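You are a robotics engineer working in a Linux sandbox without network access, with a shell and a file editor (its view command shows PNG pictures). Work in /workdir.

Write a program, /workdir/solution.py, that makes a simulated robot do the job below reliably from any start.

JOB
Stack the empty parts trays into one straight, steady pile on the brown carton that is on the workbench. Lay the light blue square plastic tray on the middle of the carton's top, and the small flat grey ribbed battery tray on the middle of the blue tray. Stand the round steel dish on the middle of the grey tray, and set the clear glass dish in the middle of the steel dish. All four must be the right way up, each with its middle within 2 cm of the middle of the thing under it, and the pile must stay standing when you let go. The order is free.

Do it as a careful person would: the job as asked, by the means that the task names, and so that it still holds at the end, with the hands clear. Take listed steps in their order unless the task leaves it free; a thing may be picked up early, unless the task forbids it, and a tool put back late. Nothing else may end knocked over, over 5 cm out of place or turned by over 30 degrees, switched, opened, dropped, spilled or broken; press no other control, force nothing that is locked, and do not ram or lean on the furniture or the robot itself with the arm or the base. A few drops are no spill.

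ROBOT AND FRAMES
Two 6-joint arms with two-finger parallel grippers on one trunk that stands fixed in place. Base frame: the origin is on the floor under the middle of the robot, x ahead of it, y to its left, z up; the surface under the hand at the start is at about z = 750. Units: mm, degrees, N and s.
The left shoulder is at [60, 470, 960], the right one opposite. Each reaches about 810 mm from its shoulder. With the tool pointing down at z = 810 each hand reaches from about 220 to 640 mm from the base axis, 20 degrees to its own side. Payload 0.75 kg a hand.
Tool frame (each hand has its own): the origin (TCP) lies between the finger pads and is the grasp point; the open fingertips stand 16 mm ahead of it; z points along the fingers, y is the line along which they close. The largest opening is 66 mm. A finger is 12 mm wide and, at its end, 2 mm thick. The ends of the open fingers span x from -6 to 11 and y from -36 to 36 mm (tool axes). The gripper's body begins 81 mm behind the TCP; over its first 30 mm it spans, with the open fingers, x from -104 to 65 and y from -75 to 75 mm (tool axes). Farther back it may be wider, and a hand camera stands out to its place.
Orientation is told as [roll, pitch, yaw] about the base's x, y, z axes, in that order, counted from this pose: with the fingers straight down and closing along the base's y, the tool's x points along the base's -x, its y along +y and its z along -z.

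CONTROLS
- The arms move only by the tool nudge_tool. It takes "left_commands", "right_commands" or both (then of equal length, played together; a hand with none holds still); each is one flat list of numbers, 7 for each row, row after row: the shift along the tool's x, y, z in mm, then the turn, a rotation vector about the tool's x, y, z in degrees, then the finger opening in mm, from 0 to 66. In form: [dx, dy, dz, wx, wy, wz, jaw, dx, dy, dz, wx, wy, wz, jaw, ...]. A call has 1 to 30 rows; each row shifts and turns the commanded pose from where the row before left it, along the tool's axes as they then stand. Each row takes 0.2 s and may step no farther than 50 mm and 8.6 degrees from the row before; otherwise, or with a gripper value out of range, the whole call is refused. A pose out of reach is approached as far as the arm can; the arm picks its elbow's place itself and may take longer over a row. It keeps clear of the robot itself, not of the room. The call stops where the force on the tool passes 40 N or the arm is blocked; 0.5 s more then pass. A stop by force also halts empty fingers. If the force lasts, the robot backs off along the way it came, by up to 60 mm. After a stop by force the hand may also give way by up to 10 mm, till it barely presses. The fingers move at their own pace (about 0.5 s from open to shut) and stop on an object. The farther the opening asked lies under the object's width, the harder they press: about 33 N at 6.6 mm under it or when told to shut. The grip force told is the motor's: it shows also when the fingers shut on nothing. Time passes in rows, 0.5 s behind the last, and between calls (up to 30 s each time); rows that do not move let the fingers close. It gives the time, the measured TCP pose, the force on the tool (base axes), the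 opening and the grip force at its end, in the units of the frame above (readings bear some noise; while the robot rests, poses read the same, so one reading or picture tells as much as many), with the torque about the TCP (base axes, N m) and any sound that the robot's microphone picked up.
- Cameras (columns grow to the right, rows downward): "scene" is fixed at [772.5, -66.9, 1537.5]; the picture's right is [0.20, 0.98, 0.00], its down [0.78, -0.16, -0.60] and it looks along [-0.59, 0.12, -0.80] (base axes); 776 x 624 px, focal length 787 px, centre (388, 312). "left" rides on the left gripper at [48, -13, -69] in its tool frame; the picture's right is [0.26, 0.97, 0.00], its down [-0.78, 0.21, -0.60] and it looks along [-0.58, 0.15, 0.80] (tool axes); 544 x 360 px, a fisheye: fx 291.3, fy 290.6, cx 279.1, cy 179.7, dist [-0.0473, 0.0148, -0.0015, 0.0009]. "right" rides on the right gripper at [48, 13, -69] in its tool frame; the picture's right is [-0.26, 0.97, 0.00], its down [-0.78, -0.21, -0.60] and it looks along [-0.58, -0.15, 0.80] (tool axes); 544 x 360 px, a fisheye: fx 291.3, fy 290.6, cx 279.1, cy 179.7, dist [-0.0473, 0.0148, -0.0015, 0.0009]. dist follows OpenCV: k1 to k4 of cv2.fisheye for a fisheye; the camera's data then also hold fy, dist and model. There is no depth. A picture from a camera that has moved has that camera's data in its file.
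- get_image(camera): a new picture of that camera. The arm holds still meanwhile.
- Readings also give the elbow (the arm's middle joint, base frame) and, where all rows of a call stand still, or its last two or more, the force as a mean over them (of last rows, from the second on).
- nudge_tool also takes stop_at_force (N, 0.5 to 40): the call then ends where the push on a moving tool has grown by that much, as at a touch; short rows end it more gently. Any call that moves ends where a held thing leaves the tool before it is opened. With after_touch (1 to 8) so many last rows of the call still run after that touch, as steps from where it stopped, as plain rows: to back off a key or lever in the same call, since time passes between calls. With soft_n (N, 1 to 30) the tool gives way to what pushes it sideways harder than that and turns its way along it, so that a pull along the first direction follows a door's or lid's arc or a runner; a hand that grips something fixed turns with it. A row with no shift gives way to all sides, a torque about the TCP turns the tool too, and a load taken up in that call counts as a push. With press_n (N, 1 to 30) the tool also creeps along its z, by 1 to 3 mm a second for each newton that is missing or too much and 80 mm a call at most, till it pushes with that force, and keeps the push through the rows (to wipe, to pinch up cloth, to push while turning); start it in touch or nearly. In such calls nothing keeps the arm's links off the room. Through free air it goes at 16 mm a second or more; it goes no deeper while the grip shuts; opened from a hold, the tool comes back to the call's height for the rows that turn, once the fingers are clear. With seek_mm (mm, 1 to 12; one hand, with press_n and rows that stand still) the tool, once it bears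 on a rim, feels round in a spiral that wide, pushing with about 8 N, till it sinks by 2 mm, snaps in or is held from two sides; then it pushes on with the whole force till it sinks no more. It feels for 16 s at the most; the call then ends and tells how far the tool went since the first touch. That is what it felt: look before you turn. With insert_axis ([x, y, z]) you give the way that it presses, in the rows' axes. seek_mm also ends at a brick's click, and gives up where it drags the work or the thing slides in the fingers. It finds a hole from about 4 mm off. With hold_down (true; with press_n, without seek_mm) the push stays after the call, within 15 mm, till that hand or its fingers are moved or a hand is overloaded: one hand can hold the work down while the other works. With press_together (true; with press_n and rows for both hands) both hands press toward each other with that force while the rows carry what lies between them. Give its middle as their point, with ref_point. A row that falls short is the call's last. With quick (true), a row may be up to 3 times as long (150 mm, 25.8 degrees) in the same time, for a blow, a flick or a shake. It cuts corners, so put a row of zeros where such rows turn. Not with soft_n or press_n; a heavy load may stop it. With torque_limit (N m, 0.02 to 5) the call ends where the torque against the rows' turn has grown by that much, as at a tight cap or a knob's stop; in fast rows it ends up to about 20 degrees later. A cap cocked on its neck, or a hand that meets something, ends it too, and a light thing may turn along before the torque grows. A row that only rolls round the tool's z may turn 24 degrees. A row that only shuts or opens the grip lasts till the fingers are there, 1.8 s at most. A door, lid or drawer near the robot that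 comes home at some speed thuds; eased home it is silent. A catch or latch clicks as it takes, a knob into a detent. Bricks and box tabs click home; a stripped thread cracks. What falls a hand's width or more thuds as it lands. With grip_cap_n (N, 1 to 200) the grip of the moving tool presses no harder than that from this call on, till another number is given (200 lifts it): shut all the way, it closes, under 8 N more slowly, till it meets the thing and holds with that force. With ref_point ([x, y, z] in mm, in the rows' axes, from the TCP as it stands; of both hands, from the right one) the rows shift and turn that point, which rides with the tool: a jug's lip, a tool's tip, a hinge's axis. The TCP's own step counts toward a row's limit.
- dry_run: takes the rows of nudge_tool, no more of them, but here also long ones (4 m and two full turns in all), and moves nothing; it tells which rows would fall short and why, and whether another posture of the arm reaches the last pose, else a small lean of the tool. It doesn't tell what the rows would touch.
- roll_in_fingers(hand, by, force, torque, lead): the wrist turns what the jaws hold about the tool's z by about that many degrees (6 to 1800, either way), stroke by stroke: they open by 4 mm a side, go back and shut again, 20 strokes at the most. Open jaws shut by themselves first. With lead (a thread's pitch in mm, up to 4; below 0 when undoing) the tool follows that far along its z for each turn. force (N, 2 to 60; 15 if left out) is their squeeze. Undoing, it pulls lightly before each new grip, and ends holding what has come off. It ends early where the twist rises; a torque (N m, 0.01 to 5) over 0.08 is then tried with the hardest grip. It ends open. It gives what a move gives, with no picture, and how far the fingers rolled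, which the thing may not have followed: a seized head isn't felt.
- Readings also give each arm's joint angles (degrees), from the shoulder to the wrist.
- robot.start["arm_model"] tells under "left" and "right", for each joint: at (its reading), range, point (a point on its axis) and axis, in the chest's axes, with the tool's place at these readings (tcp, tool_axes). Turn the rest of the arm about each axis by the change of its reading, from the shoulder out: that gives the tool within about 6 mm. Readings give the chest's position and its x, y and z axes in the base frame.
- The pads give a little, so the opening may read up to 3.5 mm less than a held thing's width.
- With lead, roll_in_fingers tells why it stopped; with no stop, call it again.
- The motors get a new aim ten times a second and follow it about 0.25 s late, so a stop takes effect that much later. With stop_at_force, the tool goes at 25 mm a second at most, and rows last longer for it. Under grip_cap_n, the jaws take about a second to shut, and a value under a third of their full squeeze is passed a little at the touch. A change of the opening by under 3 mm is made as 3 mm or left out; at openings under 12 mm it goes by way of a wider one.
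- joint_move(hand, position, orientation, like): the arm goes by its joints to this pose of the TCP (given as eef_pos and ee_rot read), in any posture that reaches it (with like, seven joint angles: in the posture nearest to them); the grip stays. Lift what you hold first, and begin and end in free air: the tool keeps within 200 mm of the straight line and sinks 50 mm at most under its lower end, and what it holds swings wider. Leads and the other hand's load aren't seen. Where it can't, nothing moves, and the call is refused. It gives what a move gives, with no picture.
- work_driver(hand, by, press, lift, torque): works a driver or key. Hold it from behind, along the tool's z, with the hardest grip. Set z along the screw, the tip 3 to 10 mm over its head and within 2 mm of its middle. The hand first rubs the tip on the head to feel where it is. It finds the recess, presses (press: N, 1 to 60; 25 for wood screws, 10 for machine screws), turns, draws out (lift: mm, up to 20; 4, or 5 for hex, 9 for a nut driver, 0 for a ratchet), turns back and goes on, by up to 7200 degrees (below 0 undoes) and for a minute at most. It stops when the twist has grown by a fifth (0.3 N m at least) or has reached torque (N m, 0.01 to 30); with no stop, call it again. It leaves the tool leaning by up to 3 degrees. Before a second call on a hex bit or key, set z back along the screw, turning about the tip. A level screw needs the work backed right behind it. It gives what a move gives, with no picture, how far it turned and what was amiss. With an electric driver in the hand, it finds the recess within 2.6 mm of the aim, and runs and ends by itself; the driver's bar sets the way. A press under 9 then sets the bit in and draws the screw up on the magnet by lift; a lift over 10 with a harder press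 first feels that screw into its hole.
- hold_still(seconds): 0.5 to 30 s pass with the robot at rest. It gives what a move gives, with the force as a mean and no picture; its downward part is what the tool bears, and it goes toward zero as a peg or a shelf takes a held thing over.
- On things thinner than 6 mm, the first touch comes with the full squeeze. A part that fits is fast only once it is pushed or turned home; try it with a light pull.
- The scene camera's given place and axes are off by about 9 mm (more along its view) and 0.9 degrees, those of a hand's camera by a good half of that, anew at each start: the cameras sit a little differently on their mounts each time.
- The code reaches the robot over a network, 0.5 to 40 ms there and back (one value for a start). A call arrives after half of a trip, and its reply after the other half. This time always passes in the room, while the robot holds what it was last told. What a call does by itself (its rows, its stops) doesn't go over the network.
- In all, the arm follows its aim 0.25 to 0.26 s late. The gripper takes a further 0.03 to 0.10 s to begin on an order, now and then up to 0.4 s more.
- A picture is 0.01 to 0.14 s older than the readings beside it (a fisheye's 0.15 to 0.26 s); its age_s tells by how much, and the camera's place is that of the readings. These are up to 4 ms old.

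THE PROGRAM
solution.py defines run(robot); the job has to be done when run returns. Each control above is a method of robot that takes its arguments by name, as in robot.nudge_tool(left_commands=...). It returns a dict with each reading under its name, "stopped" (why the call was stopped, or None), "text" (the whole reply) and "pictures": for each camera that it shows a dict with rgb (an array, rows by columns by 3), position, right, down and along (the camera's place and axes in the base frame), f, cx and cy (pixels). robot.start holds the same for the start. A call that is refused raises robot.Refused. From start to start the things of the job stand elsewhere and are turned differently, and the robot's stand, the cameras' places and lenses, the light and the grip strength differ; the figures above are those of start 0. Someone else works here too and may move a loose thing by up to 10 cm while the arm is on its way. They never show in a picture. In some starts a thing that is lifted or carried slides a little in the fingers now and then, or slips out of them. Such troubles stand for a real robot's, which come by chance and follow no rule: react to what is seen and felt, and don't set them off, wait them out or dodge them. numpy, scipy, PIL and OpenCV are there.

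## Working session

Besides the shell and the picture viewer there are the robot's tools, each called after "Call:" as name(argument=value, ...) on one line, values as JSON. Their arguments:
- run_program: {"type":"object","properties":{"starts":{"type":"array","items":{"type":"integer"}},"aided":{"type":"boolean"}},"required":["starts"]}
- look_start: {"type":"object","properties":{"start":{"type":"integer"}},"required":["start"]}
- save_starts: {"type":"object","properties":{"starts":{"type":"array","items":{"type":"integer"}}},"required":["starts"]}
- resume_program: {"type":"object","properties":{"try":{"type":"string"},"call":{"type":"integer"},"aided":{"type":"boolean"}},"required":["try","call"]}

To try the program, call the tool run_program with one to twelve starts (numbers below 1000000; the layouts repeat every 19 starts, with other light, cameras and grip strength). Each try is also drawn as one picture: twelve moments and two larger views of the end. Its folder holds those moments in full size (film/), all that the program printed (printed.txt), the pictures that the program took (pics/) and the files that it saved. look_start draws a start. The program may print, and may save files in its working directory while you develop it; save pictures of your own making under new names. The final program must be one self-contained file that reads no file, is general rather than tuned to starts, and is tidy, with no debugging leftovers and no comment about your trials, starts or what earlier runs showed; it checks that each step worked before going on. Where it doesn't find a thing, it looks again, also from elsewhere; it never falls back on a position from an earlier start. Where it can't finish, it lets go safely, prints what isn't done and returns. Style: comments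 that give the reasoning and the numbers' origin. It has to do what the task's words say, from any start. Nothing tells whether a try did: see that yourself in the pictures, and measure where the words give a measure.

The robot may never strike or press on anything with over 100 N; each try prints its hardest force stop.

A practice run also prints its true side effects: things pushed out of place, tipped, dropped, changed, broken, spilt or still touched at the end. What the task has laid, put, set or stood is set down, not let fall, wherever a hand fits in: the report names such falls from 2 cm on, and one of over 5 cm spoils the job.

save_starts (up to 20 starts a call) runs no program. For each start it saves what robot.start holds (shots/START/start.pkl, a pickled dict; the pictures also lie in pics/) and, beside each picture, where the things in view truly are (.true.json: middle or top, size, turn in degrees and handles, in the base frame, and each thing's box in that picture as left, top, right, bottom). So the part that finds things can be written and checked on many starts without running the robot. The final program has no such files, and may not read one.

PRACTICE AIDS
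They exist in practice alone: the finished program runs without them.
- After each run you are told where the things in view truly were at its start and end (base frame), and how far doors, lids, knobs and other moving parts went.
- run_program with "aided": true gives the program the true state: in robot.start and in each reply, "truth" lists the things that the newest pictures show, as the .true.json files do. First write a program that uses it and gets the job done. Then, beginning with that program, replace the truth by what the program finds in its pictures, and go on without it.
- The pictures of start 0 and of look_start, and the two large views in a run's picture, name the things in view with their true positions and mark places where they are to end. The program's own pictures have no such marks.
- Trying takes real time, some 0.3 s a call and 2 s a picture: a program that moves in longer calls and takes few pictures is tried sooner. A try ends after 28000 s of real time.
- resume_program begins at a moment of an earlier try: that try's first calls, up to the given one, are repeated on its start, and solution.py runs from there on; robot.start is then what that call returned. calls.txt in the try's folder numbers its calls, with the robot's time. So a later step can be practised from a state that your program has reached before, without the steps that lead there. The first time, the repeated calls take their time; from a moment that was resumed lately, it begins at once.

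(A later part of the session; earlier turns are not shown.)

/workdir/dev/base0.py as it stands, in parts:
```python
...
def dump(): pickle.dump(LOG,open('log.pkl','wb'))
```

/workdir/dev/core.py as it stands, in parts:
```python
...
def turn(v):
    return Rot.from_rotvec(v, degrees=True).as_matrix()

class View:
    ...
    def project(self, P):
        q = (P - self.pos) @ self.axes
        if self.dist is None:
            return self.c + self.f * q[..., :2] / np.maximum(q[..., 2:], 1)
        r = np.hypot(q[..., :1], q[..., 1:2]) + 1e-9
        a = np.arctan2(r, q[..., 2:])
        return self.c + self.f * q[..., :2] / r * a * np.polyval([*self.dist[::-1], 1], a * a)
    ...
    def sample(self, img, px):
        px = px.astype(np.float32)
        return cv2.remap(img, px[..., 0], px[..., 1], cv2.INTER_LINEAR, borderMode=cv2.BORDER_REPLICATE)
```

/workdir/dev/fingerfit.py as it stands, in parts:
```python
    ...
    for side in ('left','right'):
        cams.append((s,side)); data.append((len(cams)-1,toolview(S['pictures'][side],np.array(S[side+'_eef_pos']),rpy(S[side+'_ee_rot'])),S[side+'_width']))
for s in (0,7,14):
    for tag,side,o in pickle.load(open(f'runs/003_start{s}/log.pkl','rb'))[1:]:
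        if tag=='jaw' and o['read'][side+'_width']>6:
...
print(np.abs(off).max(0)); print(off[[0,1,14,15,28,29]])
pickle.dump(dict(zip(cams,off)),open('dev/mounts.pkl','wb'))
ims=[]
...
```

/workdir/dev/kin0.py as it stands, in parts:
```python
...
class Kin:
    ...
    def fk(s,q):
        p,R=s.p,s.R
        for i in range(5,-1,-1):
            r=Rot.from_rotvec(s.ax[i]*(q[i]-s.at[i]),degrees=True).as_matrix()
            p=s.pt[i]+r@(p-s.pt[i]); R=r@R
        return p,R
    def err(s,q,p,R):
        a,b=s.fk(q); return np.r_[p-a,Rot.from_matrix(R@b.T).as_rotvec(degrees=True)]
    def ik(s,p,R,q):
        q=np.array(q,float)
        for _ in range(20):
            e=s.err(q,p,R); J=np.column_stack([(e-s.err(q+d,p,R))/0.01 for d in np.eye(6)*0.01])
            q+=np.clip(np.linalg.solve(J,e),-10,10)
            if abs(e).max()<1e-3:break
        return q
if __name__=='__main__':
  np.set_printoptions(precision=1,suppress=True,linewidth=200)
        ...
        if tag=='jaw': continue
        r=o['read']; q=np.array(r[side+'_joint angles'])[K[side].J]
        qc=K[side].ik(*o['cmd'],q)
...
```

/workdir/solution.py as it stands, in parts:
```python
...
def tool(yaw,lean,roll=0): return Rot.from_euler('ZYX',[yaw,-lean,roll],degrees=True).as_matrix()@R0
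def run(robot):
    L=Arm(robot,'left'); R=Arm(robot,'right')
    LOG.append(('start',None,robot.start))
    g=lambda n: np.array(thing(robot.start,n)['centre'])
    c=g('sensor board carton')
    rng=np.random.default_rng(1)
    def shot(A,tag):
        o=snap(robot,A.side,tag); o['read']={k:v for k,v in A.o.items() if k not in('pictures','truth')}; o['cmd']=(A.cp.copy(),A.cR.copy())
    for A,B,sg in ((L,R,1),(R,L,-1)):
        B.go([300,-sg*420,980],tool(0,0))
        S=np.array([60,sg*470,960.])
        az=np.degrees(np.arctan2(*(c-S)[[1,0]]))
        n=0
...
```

View /workdir/pics/a.png

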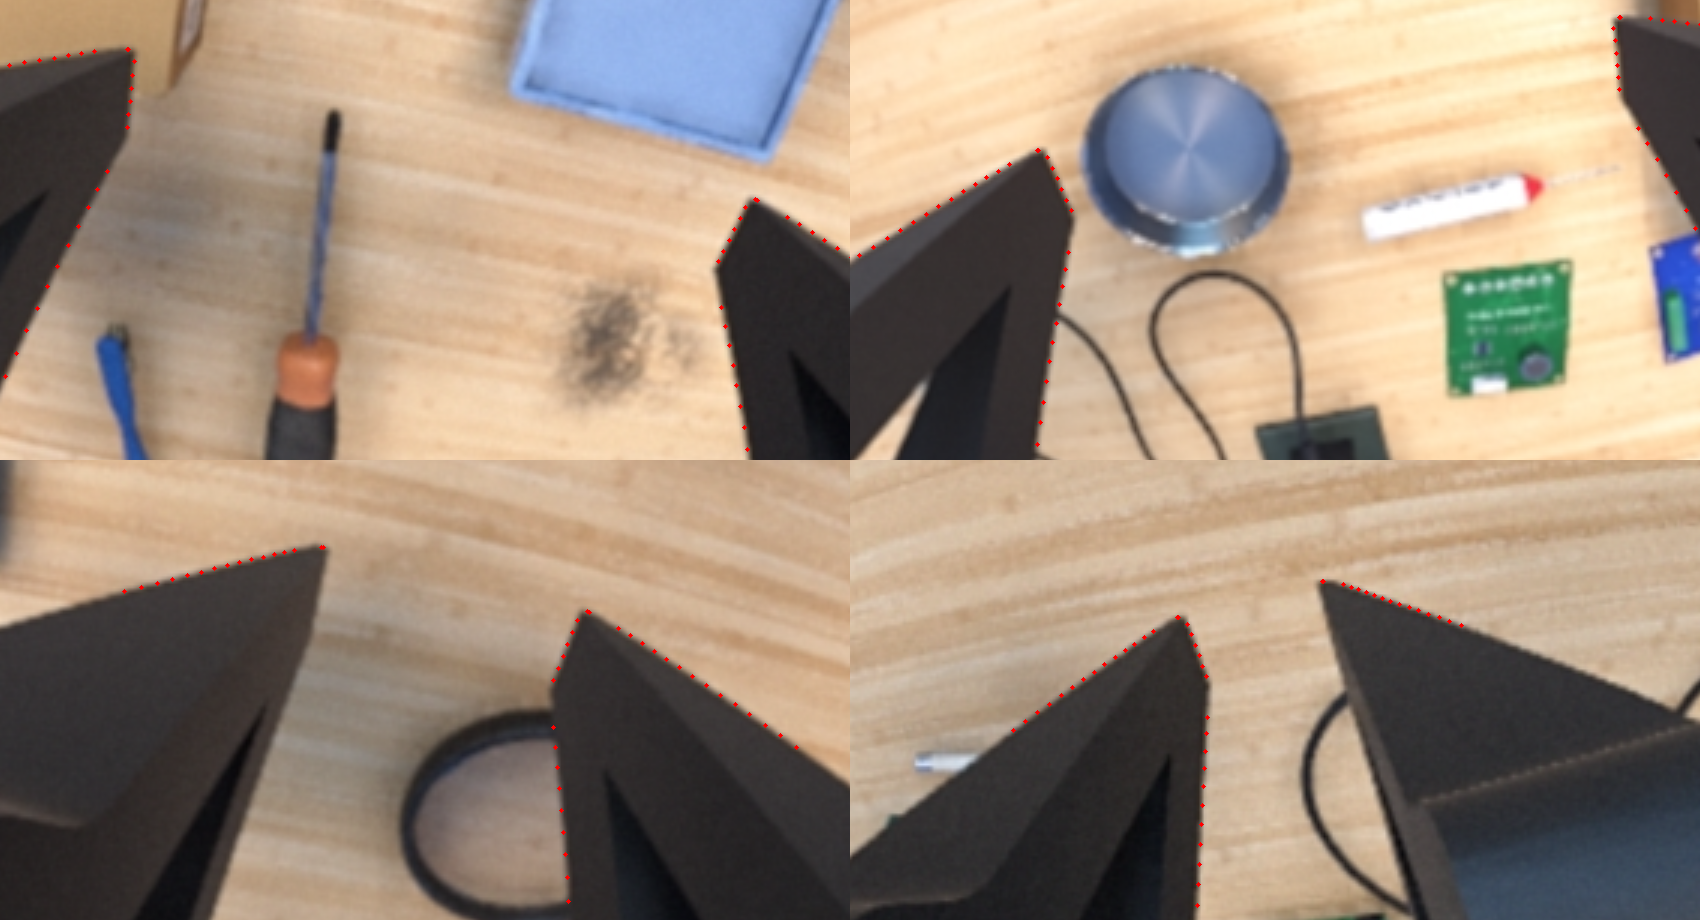

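```bash
cd /workdir; cat >> dev/core.py <<'E'
    def free(self, px):
        h, w = self.hidden.shape
        inside = (px[..., 0] > 3) & (px[..., 0] < w - 4) & (px[..., 1] > 3) & (px[..., 1] < h - 4)
        ij = np.clip(np.round(px).astype(int), 0, [w - 1, h - 1])
        return inside & (self.hidden[ij[..., 1], ij[..., 0]] == 0)
    def hide(self, P, margin=3):
        hull = cv2.convexHull(np.clip(self.project(P), -3000, 3000).astype(np.int32))
        cv2.fillConvexPoly(self.hidden, hull, 1)
        cv2.polylines(self.hidden, [hull], True, 1, 2 * margin + 1)

ANY, BLUER, DARKER, LINE = range(4)

def segment(a, b, look, step=4):
    a, b = np.array(a, float), np.array(b, float)
    length = np.linalg.norm(b - a)
    n = max(2, round(length / step))
    P = a + (b - a) * ((np.arange(n) + 1) / (n + 1))[:, None]
    return np.column_stack([P, np.tile((b - a) / length, (n, 1)), np.full(n, look)])

def circle(r, z, look, n=72):
    a = np.arange(n) * 2 * np.pi / n
    return np.column_stack([r*np.cos(a), r*np.sin(a), np.full(n, z), -np.sin(a), np.cos(a), 0*a, np.full(n, look)])

def box_edges(eye, hx, hy, z0, z1, outline, crease=None):
    corners = [(hx, -hy), (hx, hy), (-hx, hy), (-hx, -hy)]
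    seen = [eye[0] > hx, eye[1] > hy, eye[0] < -hx, eye[1] < -hy]
    out = []
    for i in range(4):
        a, b = corners[i], corners[(i + 1) % 4]
        z = z0 if seen[i] else z1
        out.append(segment((*a, z), (*b, z), outline))
        if seen[i] and crease is not None:
            out.append(segment((*a, z1), (*b, z1), crease))
        if seen[i] != seen[i - 1]:
            out.append(segment((*a, z0), (*a, z1), outline))
    return np.vstack(out)

def normals(view, P, T, centre):
    px = view.project(P)
    t = view.project(P + 0.1 * T) - px
    n = t[:, ::-1] * [1, -1] / (np.linalg.norm(t, axis=1, keepdims=True) + 1e-9)
    return px, n * np.where(((view.project(centre) - px) * n).sum(1, keepdims=True) < 0, -1, 1)

def edge_peaks(view, px, n, look, reach):
    k = np.arange(-reach - 4, reach + 4.1, 0.5)
    at = px[:, None] + k[None, :, None] * n[:, None]
    prof = view.sample(view.log, at)
    g = (prof[:, 2:] - prof[:, :-2])[:, 6:-6]
    lum = prof.mean(2)
    mid = lum[:, 7:-7]
    line = (np.minimum(lum[:, :-14], lum[:, 14:]) + (lum[:, :-14] + lum[:, 14:]) / 2) / 2 - mid
    resp = np.choose(look.astype(int)[:, None], [np.sqrt((g ** 2).mean(2) + (g[..., 2] - g[..., 0]) ** 2), 1.5 * (g[..., 2] - g[..., 0]), -g.mean(2), 0.5 * line])
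    a, b, c = resp[:, :-2], resp[:, 1:-1], resp[:, 2:]
    peak = (b > a) & (b >= c) & (b > 0) & view.free(at[:, 8:-8])
    where = k[8:-8] + 0.25 * (a - c) / np.minimum(a - 2 * b + c, -1e-6) * peak
    return where, peak * b ** 2 / (b ** 2 + 0.06 ** 2)

def fit(view, edges, R, p, sigma, reaches=(12, 6, 3, 2), prior=None):
    Rp, pp = prior or (R, p)
    W0 = np.diag(1 / np.array(sigma, float) ** 2)
    for reach in reaches:
        E = edges(R.T @ (view.pos - p))
        P = E[:, :3] @ R.T
        keep = view.free(view.project(P + p))
        if keep.sum() < 8:
            return R, p, 0, 0, W0
        P, T, look = P[keep], E[keep, 3:6] @ R.T, E[keep, 6]
        px, n = normals(view, P + p, T, p + R[:, 2] * E[:, 2].mean())
        where, strength = edge_peaks(view, px, n, look, reach)
        D = np.column_stack([((view.project(P + p + 0.1 * e) - px) * n).sum(1) * 10 for e in np.eye(3)])
        J = np.hstack([D, np.radians(np.cross(P, D))])
        off = np.r_[p - pp, Rot.from_matrix(R @ Rp.T).as_rotvec(degrees=True)]
        x = np.zeros(6)
        for s in reach * np.array([0.6, 0.6, 0.5, 0.5, 0.4, 0.4, 0.35, 0.35]):
            w = strength ** 2 * np.exp(-0.5 * ((where - (J @ x)[:, None]) / s) ** 2)
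            total = w.sum(1)
            target = (w * where).sum(1) / (total + 1e-9)
            trust = total / (total + 0.15) / (s + 0.8) ** 2
            H = J.T @ (J * trust[:, None]) + W0
            x = np.linalg.solve(H, J.T @ (trust * target) - W0 @ off)
        R, p = turn(x[3:]) @ R, p + x[:3]
    hit = (strength * np.exp(-0.5 * ((where - (J @ x)[:, None]) / 1.0) ** 2)).max(1)
    return R, p, hit.mean(), keep.mean(), H

def finger_points(w, s):
    h = w / 2
    pts = [(8.5, 0, 15.3), (8.5, 1.7, 15.3), (-1.4, 0, 15.3), (14.3, 14.8, -14), (-15.4, 3.9, -24), (19, 24, -34), (-28, 6, -60), (15,0,-34), (20,24,-60),(20,0,-60)]
    return np.array([(x, s * (h + y), z) for x, y, z in pts])
E
cat > dev/surv.py <<'E'
import sys; sys.path.insert(0,'dev')
from core import *; from kin0 import *
import pickle
np.set_printoptions(precision=1,suppress=True,linewidth=200)
M=pickle.load(open('dev/mounts.pkl','rb'))
MOUNT={'left':(np.array([47.64,-12.75,-69.18]),np.array([[.2556,.9668,0],[-.7753,.2049,-.5975],[-.5776,.1529,.8019]]).T),'right':(np.array([47.25,12.52,-69.63]),np.array([[-.2561,.9667,0],[-.775,-.2054,-.5977],[-.5778,-.1529,.8018]]).T)}
def handview(pic,side,off,w):
    v=View(pic); R=v.axes@MOUNT[side][1].T; R=Rot.from_matrix(R).as_matrix(); p=v.pos-R@MOUNT[side][0]
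    v.pos=v.pos+R@off[:3]; v.axes=R@turn(off[3:])@MOUNT[side][1]; v.tool=(R,p)
    for s in(1,-1): v.hide(finger_points(w,s)@R.T+p)
    return v
def carton(eye): return box_edges(eye,55,75,0,50,ANY,ANY)
def draw(v,edges,R,p,im,col=(0,0,255)):
    px=v.project(edges(R.T@(v.pos-p))[:,:3]@R.T+p)
    for q in px[v.free(px)]: cv2.circle(im,tuple(np.round(q).astype(int)),1,col,-1)
def multi(v,edges,R,p,sig):
    best=None
    for d in [(0,0),(12,0),(-12,0),(0,12),(0,-12),(12,12),(-12,12),(12,-12),(-12,-12),(24,0),(-24,0),(0,24),(0,-24)]:
        r=fit(v,edges,R,p+[*d,0],sig,(16,12,6,3,2),prior=(R,p))
        if best is None or r[2]>best[2]: best=r
    return best
if __name__=='__main__':
  ims=[]; out=[]
  for s in (0,7,14):
    L=pickle.load(open(f'runs/003_start{s}/log.pkl','rb'))
    for tag,side,o in L[1:]:
        if tag not in('survey','step'): continue
        t=[t for t in o['truth'] if t['name']=='sensor board carton'][0]
        R=turn([0,0,t['yaw']]); p=np.array([*t['centre'][:2],750.])
        v=handview(o['pictures'][side],side,M[s,side],66)
        R1,p1,sc,fr,H=multi(v,carton,R,p,[15,15,15,4,4,4])
        # true tool pose
        dR=R@R1.T; Rt=dR@v.tool[0]; pt=p+dR@(v.tool[1]-p1)
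        q=np.array(o['read'][side+'_joint angles'])[[0,1,3,4,5,6]]
        out.append((s,side,q,v.tool,(Rt,pt),sc,fr,H,o['cmd']))
        if s!=7: print(s,side[0],tag[:3],'%.2f %.2f'%(sc,fr),'dp',pt-v.tool[1],'dR',Rot.from_matrix(dR).as_rotvec(degrees=True),'q',q.round(0))
        im=v.rgb[...,::-1].copy(); im[v.hidden>0,1]=90; draw(v,carton,R1,p1,im); draw(v,carton,R,p,im,(255,0,0)); ims.append(im)
  pickle.dump(out,open('dev/surv.pkl','wb'))
  ims=ims[::15][:9]
  cv2.imwrite('pics/a.png',np.vstack([np.hstack(ims[i:i+3]) for i in (0,3,6)]))
E
time python3 dev/surv.py | awk 'NR%2==0 || /ste/'
```

```text
0 l sur 0.73 0.41 dp [ 1.4  2.9 -1.3] dR [ 1.2 -0.1 -0.8] q [ 54.  30.  78. -10.  60.  41.]
0 l sur 0.61 0.58 dp [-0.2  4.2 -1.6] dR [ 0.2 -0.1 -0.8] q [ 50.  40.  56.   4.  76. -30.]
0 l sur 0.61 0.60 dp [ 0.   2.6 -1.5] dR [ 0.5  0.  -1. ] q [ 46.  32.  75.  16.  61. -56.]
0 l sur 0.63 0.40 dp [-0.7  2.4 -1.7] dR [ 0.3  0.1 -1.2] q [ 41.  29.  82.  25.  51. -57.]
0 l sur 0.62 0.59 dp [0.8 2.3 0.1] dR [ 1.1  0.4 -0.8] q [ 48.  46.  47.   0.  86. -24.]
0 l sur 0.65 0.39 dp [ 1.4  2.6 -0.9] dR [ 1.4 -0.1 -0.7] q [ 53.  33.  72. -11.  65.  48.]
0 l sur 0.52 0.64 dp [ 0.5  2.7 -1. ] dR [ 1.1  0.  -0.9] q [51. 44. 49. -2. 85. 35.]
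0 l sur 0.64 0.42 dp [ 0.1  1.6 -1.1] dR [ 0.9  0.3 -1.3] q [ 41.  34.  79.  19.  55. -57.]
0 l ste 0.62 0.43 dp [ 0.5  1.4 -1.1] dR [ 0.8  0.5 -1.4] q [ 41.  32.  78.  19.  58. -56.]
0 l ste 0.62 0.42 dp [ 0.1  0.9 -1. ] dR [ 1.   0.3 -1.2] q [ 41.  32.  79.  19.  55. -57.]
0 l ste 0.64 0.47 dp [-0.2  1.6 -1.3] dR [ 0.7  0.3 -1.1] q [ 40.  32.  82.  20.  54. -59.]
0 l ste 0.62 0.42 dp [ 0.1  1.3 -1.1] dR [ 0.9  0.3 -1.3] q [ 41.  32.  80.  20.  54. -57.]
0 l ste 0.62 0.53 dp [-0.4  1.9 -1.5] dR [ 0.6  0.2 -1.1] q [ 42.  32.  83.  20.  53. -57.]
0 l ste 0.62 0.43 dp [ 0.5  1.6 -1.3] dR [ 0.7  0.5 -1.4] q [ 41.  32.  80.  20.  54. -57.]
0 r sur 0.63 0.67 dp [10.   1.9 -1. ] dR [-1.   2.3  4.4] q [ 53.  32.  79.   8.  42. -16.]
0 r sur 0.72 0.46 dp [-0.9  1.4 -1.7] dR [-1.1 -1.6  3.4] q [ 54.  41.  60.   7.  56. -17.]
0 r sur 0.71 0.48 dp [-2.2  1.4 -2.4] dR [-0.9 -1.7  3.3] q [ 49.  42.  60.  19.  60. -49.]
0 r sur 0.80 0.46 dp [-2.2  1.8 -2.3] dR [-1.1 -1.6  3.4] q [ 44.  47.  49.  24.  68. -62.]
0 r sur 0.71 0.66 dp [-2.7  3.6 -1.6] dR [-1.9 -1.5  3.4] q [ 48.  34.  84.  20.  34. -36.]
0 r sur 0.71 0.53 dp [0.4 1.7 0.2] dR [-1.7 -1.2  3.1] q [ 59.  45.  51. -10.  68.  28.]
0 r sur 0.67 0.47 dp [-0.   2.1  0.3] dR [-1.8 -1.4  2.9] q [ 59.  50.  45. -11.  70.  39.]
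0 r sur 0.69 0.51 dp [ 0.1  1.7 -0. ] dR [-1.6 -1.4  3.1] q [ 58.  48.  50. -10.  68.  36.]
0 r ste 0.71 0.46 dp [ 0.6  1.7 -0.1] dR [-1.7 -1.2  3.1] q [ 58.  48.  46. -10.  73.  35.]
0 r ste 0.71 0.48 dp [ 0.   1.7 -0.1] dR [-1.7 -1.4  3.1] q [ 58.  48.  49. -10.  69.  36.]
0 r ste 0.70 0.47 dp [-0.4  1.6  0.1] dR [-1.7 -1.4  2.9] q [ 59.  52.  41. -10.  72.  36.]
0 r ste 0.71 0.56 dp [-0.2  2.1  0. ] dR [-1.8 -1.1  3.1] q [ 58.  51.  49. -10.  69.  36.]
0 r ste 0.70 0.69 dp [0.3 2.1 0.2] dR [-1.7 -1.   3.1] q [ 60.  48.  53. -10.  67.  37.]
0 r ste 0.69 0.51 dp [ 0.1  1.3 -0.1] dR [-1.6 -1.3  3.2] q [ 58.  48.  49. -10.  69.  36.]
14 l sur 0.79 0.41 dp [ 0.7 -4.5  0.9] dR [ 2.7 -2.9 -3. ] q [ 50.  28.  82. -10.  59.  41.]
14 l sur 0.67 0.58 dp [ 1.   0.9 -2. ] dR [ 1.2 -2.1 -2.8] q [ 46.  36.  63.   5.  72. -30.]
14 l sur 0.56 0.53 dp [ 2.8  3.2 -0.9] dR [ 0.7 -0.9 -2.9] q [45. 46. 47.  0. 82.  0.]
14 l sur 0.59 0.58 dp [ 2.3 -0.2 -0.5] dR [ 1.8 -1.9 -2.9] q [46. 35. 64. -2. 71. 10.]
14 l sur 0.65 0.58 dp [ 0.6 -1.2 -0.4] dR [ 2.7 -2.2 -2.2] q [ 44.  41.  54.   2.  82. -33.]
14 l sur 0.62 0.42 dp [-1.6 -0.8 -4. ] dR [ 2.  -2.2 -3.4] q [ 39.  28.  81.  15.  54. -42.]
14 l sur 0.65 0.62 dp [-0.8 -8.   3.4] dR [ 2.2 -3.  -3.9] q [ 58.  18. 104. -34.  42.  67.]
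14 l sur 0.75 0.53 dp [ 0.7 -2.8 -0.4] dR [ 2.5 -2.6 -3. ] q [48. 39. 67. -2. 69. 23.]
14 l ste 0.71 0.57 dp [ 1.2 -2.8 -0.6] dR [ 2.8 -2.5 -2.8] q [49. 38. 66. -2. 73. 23.]
14 l ste 0.73 0.52 dp [ 0.8 -2.9 -0.6] dR [ 2.7 -2.6 -2.9] q [49. 38. 67. -2. 70. 23.]
14 l ste 0.79 0.57 dp [ 0.8 -2.4 -0.6] dR [ 2.3 -2.5 -3.1] q [48. 37. 71. -2. 68. 22.]
14 l ste 0.71 0.53 dp [ 0.8 -3.4 -0.6] dR [ 2.8 -2.6 -2.9] q [48. 37. 68. -2. 69. 22.]
14 l ste 0.74 0.74 dp [ 0.9 -2.1 -0.3] dR [ 2.1 -2.5 -3.2] q [50. 37. 71. -3. 68. 24.]
14 l ste 0.73 0.53 dp [ 1.  -3.1 -0.6] dR [ 2.6 -2.6 -2.9] q [49. 37. 68. -3. 69. 23.]
14 r sur 0.70 0.59 dp [-0.6 -0.1  4.5] dR [ 1.  -1.   3.4] q [54. 46. 57.  1. 49. -3.]
14 r sur 0.66 0.59 dp [ 1.4 -1.2  6.2] dR [ 1.3 -1.9  2.6] q [ 49.  38.  73.  18.  39. -32.]
14 r sur 0.62 0.49 dp [-1.5 -1.6  0.9] dR [-0.2  0.4  4. ] q [ 62.  50.  53. -24.  54.  50.]
14 r sur 0.66 0.52 dp [ 1.7 -2.1  6.7] dR [ 3.6 -1.2  3. ] q [ 46.  41.  60.  27.  61. -58.]
14 r sur 0.67 0.50 dp [-0.8 -0.9  3.3] dR [ 0.1 -0.1  3.6] q [ 58.  36.  68. -15.  48.  27.]
14 r sur 0.71 0.67 dp [ 0.1 -0.5  4. ] dR [ 0.7 -0.4  3.7] q [59. 47. 59. -7. 46. 13.]
14 r sur 0.66 0.63 dp [1.9 0.6 7.9] dR [ 2.2 -1.3  3. ] q [ 46.  37.  68.  24.  54. -51.]
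14 r sur 0.54 0.54 dp [ 0.7 -2.5  3.8] dR [ 2.9 -0.9  4.3] q [ 54.  43.  55.   8.  56. -17.]
14 r ste 0.58 0.46 dp [-0.2  0.1  4.7] dR [ 2.2 -0.8  4.1] q [ 54.  42.  52.   8.  60. -17.]
14 r ste 0.56 0.46 dp [-0.4  1.4  6.1] dR [ 1.7 -0.9  3.8] q [ 54.  42.  55.   8.  57. -17.]
14 r ste 0.68 0.37 dp [-0.5  0.8  5.5] dR [ 1.7 -1.   3.9] q [ 55.  44.  50.   8.  59. -16.]
14 r ste 0.55 0.49 dp [ 1.5 -2.2  5.2] dR [ 2.7 -0.5  4.3] q [ 54.  43.  55.   8.  57. -17.]
14 r ste 0.66 0.58 dp [ 0.6 -0.6  5.6] dR [ 2.1 -0.6  3.8] q [ 56.  40.  59.   8.  54. -16.]
14 r ste 0.59 0.43 dp [ 0.3 -0.3  4.9] dR [ 2.1 -0.9  4. ] q [ 54.  40.  56.   8.  56. -17.]
real	0m37.148s
user	0m35.117s
sys	0m0.480s
```

View /workdir/pics/a.png

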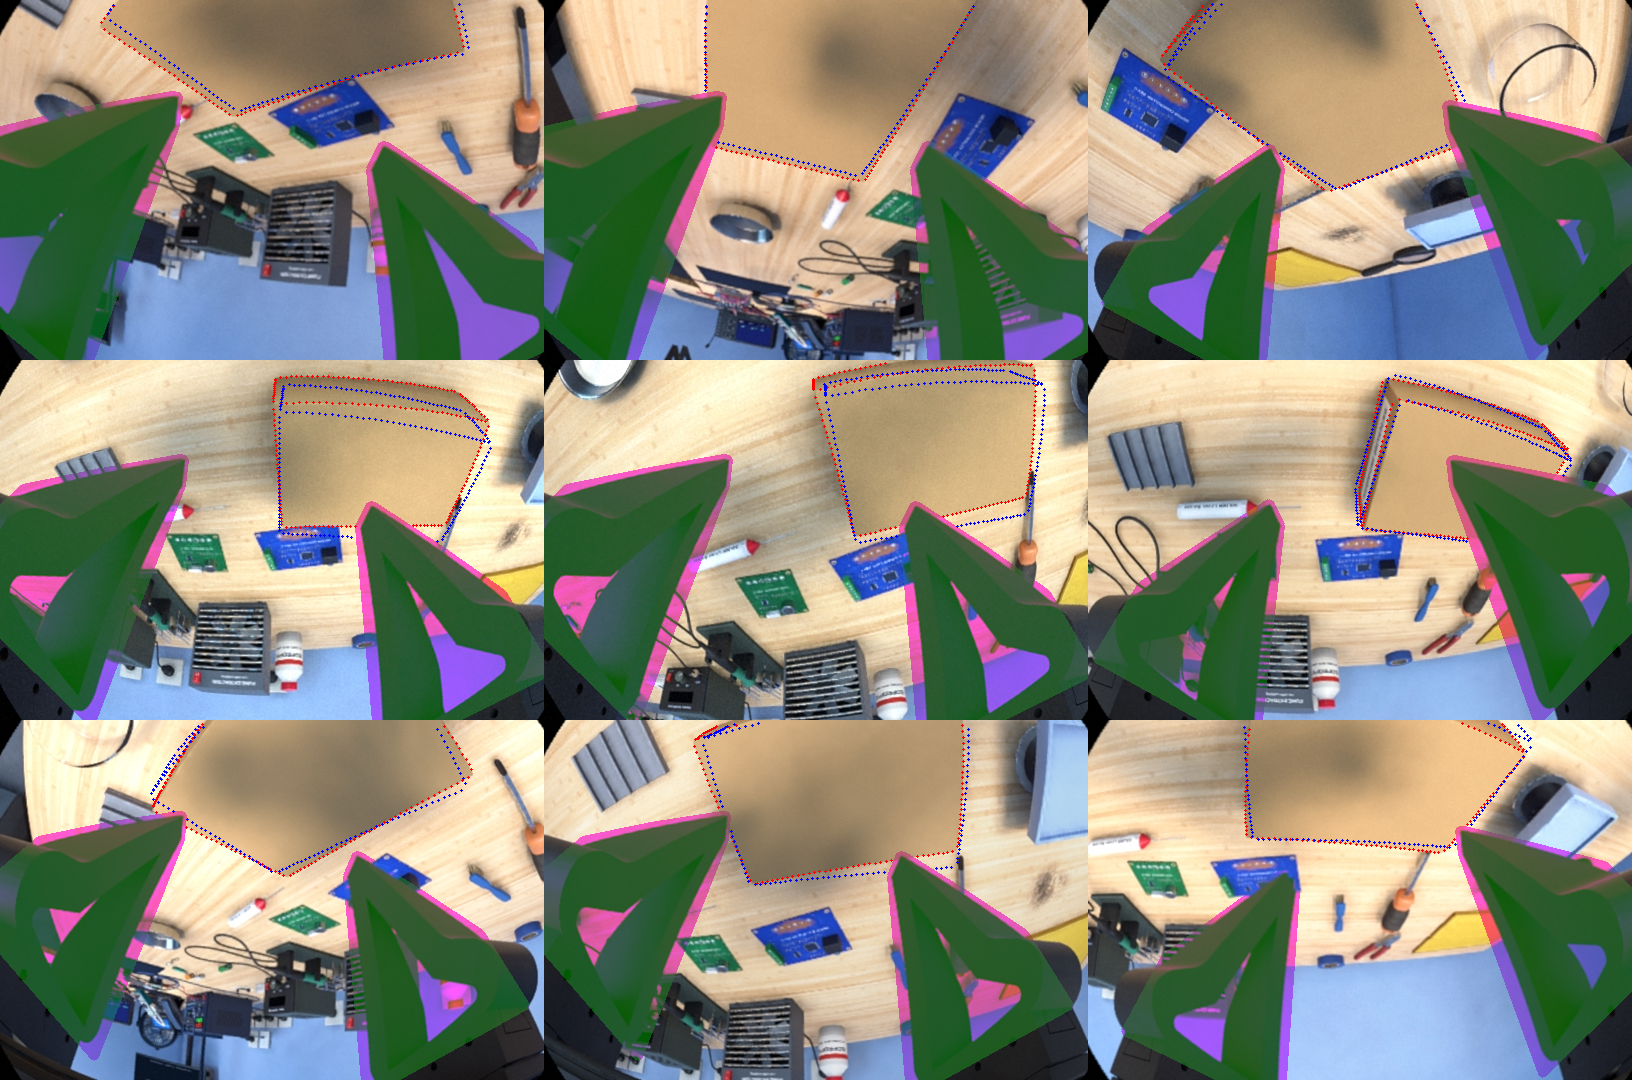

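```bash
cd /workdir; cat > dev/surv2.py <<'E'
import sys; sys.path.insert(0,'dev')
from kin0 import *
from scipy.optimize import least_squares
np.set_printoptions(precision=1,suppress=True,linewidth=200)
D=pickle.load(open('dev/surv.pkl','rb'))
for s in(0,7,14):
  st=pickle.load(open(f'shots/{s}/start.pkl','rb'))
  for side in('left','right'):
    K=Kin(st,side); d=[x for x in D if x[0]==s and x[1]==side]
    def obs(x):
        R,p=x[3]; Rt,pt=x[4]; return np.r_[pt-p,Rot.from_matrix(Rt@R.T).as_rotvec(degrees=True)]
    Y=np.array([obs(x) for x in d])
    def jac(x):
        q=x[2]; p,R=K.fk(q); return np.column_stack([-K.err(q+e*.01,p,R)/.01 for e in np.eye(6)])
    def toolm(x):
        R=x[3][0]; A=np.zeros((6,6)); A[:3,:3]=R; A[3:,3:]=R; return A
    print(s,side,'mean',Y.mean(0),'mad',1.48*np.median(abs(Y-np.median(Y,0)),0))
    for name,f in(('tool',toolm),('joint',jac),('joint+tp',lambda x:np.hstack([jac(x),toolm(x)[:,:3]])),('joint+bp',lambda x:np.hstack([jac(x),np.eye(6)[:,:3]])),('tool+base',lambda x:np.hstack([toolm(x),np.eye(6)]))):
        A=np.array([f(x) for x in d]); w=np.array([1,1,1,2,2,2])
        r=least_squares(lambda c:np.r_[((A@c-Y)*w).ravel(),c*.05],np.zeros(A.shape[2]),loss='soft_l1')
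        print('   ',name,1.48*np.median(abs(A@r.x-Y),0),r.x)
# lag statistics
rows=[]
for s in(0,7,14):
  st=pickle.load(open(f'shots/{s}/start.pkl','rb'))
  for side in('left','right'):
    K=Kin(st,side); d=[x for x in D if x[0]==s and x[1]==side]; qs=[x[2] for x in d]
    lag=np.array([K.ik(*x[8],x[2])-x[2] for x in d])[1:]; dq=np.diff(qs,axis=0)
    print(s,side,'up',np.array2string(np.array([np.median(lag[dq[:,i]>1,i]) for i in range(6)]),precision=2),'down',np.array2string(np.array([np.median(lag[dq[:,i]<-1,i]) for i in range(6)]),precision=2))
E
python3 dev/surv2.py
```

```text
0 left mean [ 0.5  2.2 -1.2  0.9  0.1 -1. ] mad [0.9 1.  0.3 0.3 0.4 0.3]
    tool [1.6 0.7 0.4 0.6 0.7 0.3] [1.7 1.  0.8 0.1 0.7 1. ]
    joint [0.5 0.6 0.5 0.2 0.3 0.2] [-0.1  0.4 -0.6 -0.4  1.1 -1. ]
    joint+tp [0.5 0.5 0.5 0.2 0.3 0.1] [-0.1  0.4 -0.5 -0.4  1.  -0.9 -0.5  0.3 -0.7]
    joint+bp [0.5 0.6 0.5 0.2 0.3 0.1] [-0.1  0.1 -0.2 -0.4  1.  -0.9  1.  -0.8 -0.3]
    tool+base [0.6 0.6 0.3 0.3 0.2 0.3] [-0.5 -0.1  2.3  0.3 -0.6  1.3  0.2  3.   0.8  1.4  0.4  0.4]
0 right mean [-0.2  2.  -0.6 -1.6 -1.3  3.2] mad [0.9 0.5 0.8 0.2 0.2 0.2]
    tool [0.6 0.7 1.2 0.4 0.7 0.4] [-0.9  1.8  0.9  0.6 -0.  -3.7]
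    joint [0.7 0.7 0.3 0.2 0.2 0.1] [ 0.5  0.6 -1.1 -1.3  0.9 -2.6]
    joint+tp [0.4 0.5 0.3 0.1 0.2 0.1] [ 0.5  0.5 -0.6 -1.3  0.6 -2.6 -1.2  0.1 -0.2]
    joint+bp [0.5 0.5 0.3 0.1 0.1 0.1] [ 1.2 -0.3 -0.1 -1.5  0.8 -1.9  7.6 -1.5 -3.4]
    tool+base [0.5 0.5 1.2 0.1 0.2 0.3] [-1.2  0.9  1.3  0.1 -0.2 -0.9 -1.   0.4  0.3 -1.4 -1.   2.4]
7 left mean [ 3.3  1.6  0.8  1.8 -0.9 -3.4] mad [1.2 1.4 2.7 0.7 0.2 0.2]
    tool [1.5 2.6 1.7 0.7 0.9 0.7] [-2.1  1.8 -0.4 -1.2  0.2  3.7]
    joint [1.1 1.4 1.1 0.3 0.4 0.2] [ 0.2  0.7 -1.4 -1.6  1.3 -2.9]
    joint+tp [0.6 0.8 1.2 0.4 0.2 0.3] [ 0.2  0.8 -1.1 -1.6  1.  -3.  -1.1 -1.  -2.6]
    joint+bp [0.8 0.7 1.1 0.3 0.3 0.2] [ 0.2 -0.1  0.  -1.6  0.8 -2.9  2.  -3.7  0.1]
    tool+base [0.7 0.8 2.2 0.5 0.2 0.4] [-0.2 -1.8  1.3  0.3 -0.4  2.8  3.5  2.3  1.9  1.9 -0.5 -0.6]
7 right mean [ 0.4 -2.   4.8  1.1  2.7 -3.2] mad [1.  3.8 1.5 1.  0.2 0.4]
    tool [0.9 3.6 1.6 1.8 0.6 0.5] [-1.  -2.7 -5.1 -0.9  2.3  3.8]
    joint [0.8 2.8 2.2 0.7 0.7 0.5] [-1.1 -0.5 -0.2  2.9  1.   1.5]
    joint+tp [0.8 2.2 2.3 1.1 0.5 0.5] [-1.2  0.4 -0.7  2.9  0.9  1.4 -1.3  1.2 -6.8]
    joint+bp [0.9 2.  2.2 1.1 0.5 0.5] [-0.8 -0.7  1.5  2.8 -0.1  1.8  4.   2.   7.5]
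    tool+base [1.  3.8 1.6 0.7 0.3 0.4] [ 1.9 -0.2  0.5  2.2  0.1  2.6  2.3 -1.6  6.3  2.   3.7  0. ]
14 left mean [ 0.2 -2.7 -0.8  2.3 -2.4 -3.1] mad [0.7 2.3 0.7 0.4 0.5 0.2]
    tool [1.8 1.3 0.6 1.1 1.2 0.5] [-1.4 -2.2  0.8 -2.2 -0.7  3.4]
    joint [0.7 1.  0.3 0.5 0.4 0.2] [ 1.3  0.5 -0.7 -3.6  0.2 -0.7]
    joint+tp [0.7 0.7 0.2 0.4 0.4 0.3] [ 1.2  0.7 -0.8 -3.6  0.2 -0.8  0.5 -0.8 -1.4]
    joint+bp [0.4 0.9 0.2 0.4 0.3 0.3] [ 0.5  0.2 -0.3 -3.5  0.1 -1.6 -4.7 -6.1 -0.4]
    tool+base [0.8 1.2 0.7 0.5 0.2 0.3] [ 1.2 -2.  -0.6  0.4 -0.7  0.   2.7 -1.9 -1.1  3.  -2.2 -2.9]
14 right mean [ 0.1 -0.6  4.5  1.4 -0.6  3.7] mad [1.2 1.  1.7 1.2 0.5 0.4]
    tool [1.  1.1 1.7 0.6 1.1 0.4] [-1.6 -0.5 -4.4 -1.5 -1.6 -3.5]
    joint [0.6 1.  0.6 0.3 0.2 0.2] [-0.7 -1.2  1.6  2.9 -1.7 -5.7]
    joint+tp [0.7 0.9 0.6 0.3 0.1 0.2] [-0.7 -1.1  0.9  2.9 -1.1 -5.7  2.7 -0.1  2.5]
    joint+bp [0.7 0.6 0.7 0.3 0.2 0.3] [-0.3 -0.3  0.1  2.6 -1.1 -5.2  1.5 -5.7 -0. ]
    tool+base [0.9 0.9 1.6 0.3 0.3 0.6] [-0.7 -1.6 -5.3 -1.  -0.1 -8.5 -0.2  1.8 -0.4  2.9  2.  -4.1]
0 left up [ 0.1   0.4   0.43  0.39 -0.04  0.14] down [-0.11 -1.31 -0.12  0.22 -0.23 -0.3 ]
0 right up [ 0.14  0.65  0.45  0.34 -0.15  0.17] down [-0.09 -1.8  -0.06  0.06 -0.17 -0.13]
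7 left up [0.07 0.53 0.44 0.61 0.17 0.06] down [-0.16 -1.76 -0.42  0.33 -0.27 -0.48]
7 right up [ 0.08  0.58  0.32  0.12  0.14 -0.12] down [-0.12 -1.6  -0.68  0.02 -0.05 -0.17]
14 left up [0.13 0.69 0.29 0.15 0.18 0.12] down [-0.05 -1.45 -0.58  0.09 -0.22 -0.09]
14 right up [ 0.18  0.27  0.58  0.2  -0.01 -0.03] down [-0.07 -1.95 -0.04  0.02 -0.48 -0.37]
```

```bash
cd /workdir; cat > dev/dims.py <<'E'
import sys; sys.path.insert(0,'dev')
from surv import *
from scipy.optimize import least_squares
D=pickle.load(open('dev/surv.pkl','rb'))
def blue(eye): return box_edges(eye,51.7,44.7,0.3,13.7,BLUER)
def grey(eye):
    out=[]
    for s in(1,-1):
        z=0 if s*eye[1]>42 else 8; out.append(segment((-32,42*s,z),(32,42*s,z),DARKER,3))
        z=0 if s*eye[0]>32 else 3; out.append(segment((32*s,-42,z),(32*s,42,z),DARKER,3))
    return np.vstack(out)
def steel(eye): return circle(45,25,BLUER)
def glass(eye): return circle(41,32,LINE)
MOD={'board holder':(blue,790,14),'battery tray':(grey,750,8),'steel parts dish':(steel,750,25),'glass dish':(glass,750,32)}
ims={n:[] for n in MOD}
for s in (0,7,14):
    L=pickle.load(open(f'runs/003_start{s}/log.pkl','rb')); st=L[0][2]; C={}
    for side in('left','right'):
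        K=Kin(st,side); d=[x for x in D if x[0]==s and x[1]==side]
        Y=np.array([np.r_[x[4][1]-x[3][1],Rot.from_matrix(x[4][0]@x[3][0].T).as_rotvec(degrees=True)] for x in d])
        def jac(q,K=K):
            p,R=K.fk(q); return np.column_stack([-K.err(q+e*.01,p,R)/.01 for e in np.eye(6)])
        A=np.array([jac(x[2]) for x in d]); C[side]=(jac,least_squares(lambda c:np.r_[((A@c-Y)*[1,1,1,2,2,2]).ravel(),c*.3],np.zeros(6),loss='soft_l1').x)
    for tag,side,o in L[1:]:
        if tag not in MOD: continue
        t=[t for t in o['truth'] if t['name']==tag][0]; ed,z0,h=MOD[tag]
        v=handview(o['pictures'][side],side,M[s,side],66)
        e=C[side][0](np.array(o['read'][side+'_joint angles'])[[0,1,3,4,5,6]])@C[side][1]
        v.pos=v.tool[1]+e[:3]+turn(e[3:])@(v.pos-v.tool[1]); v.axes=turn(e[3:])@v.axes
        R=turn([0,0,t['yaw'] if h<20 else 0]); p=np.array([*t['centre'][:2],z0])
        R1,p1,sc,fr,H=fit(v,ed,R,p,[10,10,10,1,1,3])
        print(s,tag,'%.2f %.2f'%(sc,fr),p1-p,Rot.from_matrix(R1@R.T).as_rotvec(degrees=True),'eye',R1.T@(v.pos-p1))
        if len(ims[tag])<2 and s==(0 if h!=8 else 7):
            g=np.arange(-60,60,.2); P=np.stack([*np.meshgrid(g,g),np.full((600,600),h)],-1)
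            im=cv2.remap(v.rgb[...,::-1],*v.project(P@R1.T+p1).astype(np.float32).transpose(2,0,1),cv2.INTER_CUBIC)
            im[::50,::5]=(0,0,255); im[::5,::50]=(0,0,255); ims[tag].append(im)
            if h==25:
                for z in (2,):
                    for r in (34,37,40):
                        c=circle(r,z,0,200)[:,:3]; eye=R1.T@(v.pos-p1); c=eye+(c-eye)*((eye[2]-h)/(eye[2]-z)); 
                        for q in c: im[int((q[1]+60)*5),int((q[0]+60)*5)]=(0,255,0)
cv2.imwrite('pics/a.png',np.vstack([np.hstack([ims[n][i] for n in list(MOD)[:3]]) for i in(0,1)]))
E
python3 dev/dims.py
```

```text
0 board holder 0.93 0.76 [-0.8 -0.   0.4] [-0.2  0.1 -0.1] eye [ 39.7  12.5 163. ]
0 board holder 0.92 0.77 [ 0.2 -0.9 -0.1] [0.1 0.1 0.1] eye [105.3   9.6 132.1]
0 glass dish 0.96 0.83 [ 0.7 -1.6 -2.7] [-0.1 -0.2  0. ] eye [-39.3  -6.1 186. ]
0 glass dish 0.67 1.00 [ 1.4 -2.6 -0.3] [-0.2 -1.1 -0. ] eye [-100.8   -7.8  140.8]
0 battery tray 0.59 1.00 [ 0.6 -0.5 -2.4] [ 0.6 -1.5 -0. ] eye [ 44.4 -16.6 172.6]
0 battery tray 0.81 1.00 [ 6.8  0.  -7.2] [ 0.2 -2.4  0. ] eye [118.2 -15.5 144.6]
0 steel parts dish 0.90 1.00 [ 2.3  1.  -0.2] [-0.  -0.3  0. ] eye [-51.6  12.1 191.4]
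0 steel parts dish 0.86 1.00 [2.6 0.5 0.4] [ 0.1  0.  -0. ] eye [-120.1   15.4  147.8]
7 board holder 0.93 0.77 [ 2.6 -0.4  1.8] [-0.5  0.1  0.2] eye [ 46.5  10.1 170.7]
7 board holder 0.92 0.83 [3.9 0.6 2.1] [-0.2  0.   0.7] eye [114.6   8.5 137.9]
7 glass dish 0.95 1.00 [ 4.3 -2.7 -1.3] [-0.2 -0.2  0. ] eye [-48.6  -5.2 191.9]
7 glass dish 0.76 1.00 [ 4.9 -2.2  0.8] [-0.  -1.1  0. ] eye [-110.6   -9.7  153. ]
7 battery tray 0.53 1.00 [-0.6 -0.8 -7.4] [ 0.  -0.   0.1] eye [ 45.8 -17.4 186.6]
7 battery tray 0.78 0.94 [ 7.  -1.9 -5. ] [ 0.2 -2.5  0.2] eye [114.  -16.7 147.3]
7 steel parts dish 0.89 1.00 [0.  0.  1.7] [-0.1 -0.4  0. ] eye [-43.   14.9 196.2]
7 steel parts dish 0.84 0.93 [ 2.8 -0.2  2.4] [ 0.  -0.1  0. ] eye [-113.7   15.9  145.8]
14 board holder 0.93 0.76 [ 0.9 -0.  -0.2] [-0.3  0.2 -0.1] eye [ 46.9  12.3 177.4]
14 board holder 0.90 0.82 [ 1.4 -0.  -0.6] [-0.2  0.4  0. ] eye [121.   12.1 144.2]
14 glass dish 0.96 0.92 [ 1.5  0.7 -2.9] [-0.1 -0.2  0. ] eye [-52.4  -8.9 199.7]
14 glass dish 0.68 1.00 [ 2.   0.7 -1.5] [-0.3 -0.7  0. ] eye [-122.3  -10.9  149.1]
14 battery tray 0.57 1.00 [ -0.1  -1.2 -10.6] [-0.   0.  -0.1] eye [ 56.1  -9.  183.8]
14 battery tray 0.79 1.00 [ 5.2 -2.5 -8.9] [-0.  -2.   0.3] eye [125.8  -6.  146.4]
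14 steel parts dish 0.89 1.00 [-1.7  0.4 -0.8] [-0.1 -0.3  0. ] eye [-60.    6.8 193.9]
14 steel parts dish 0.82 1.00 [-2.9  0.4 -1.9] [0.1 0.1 0. ] eye [-126.7    6.   146.8]
```

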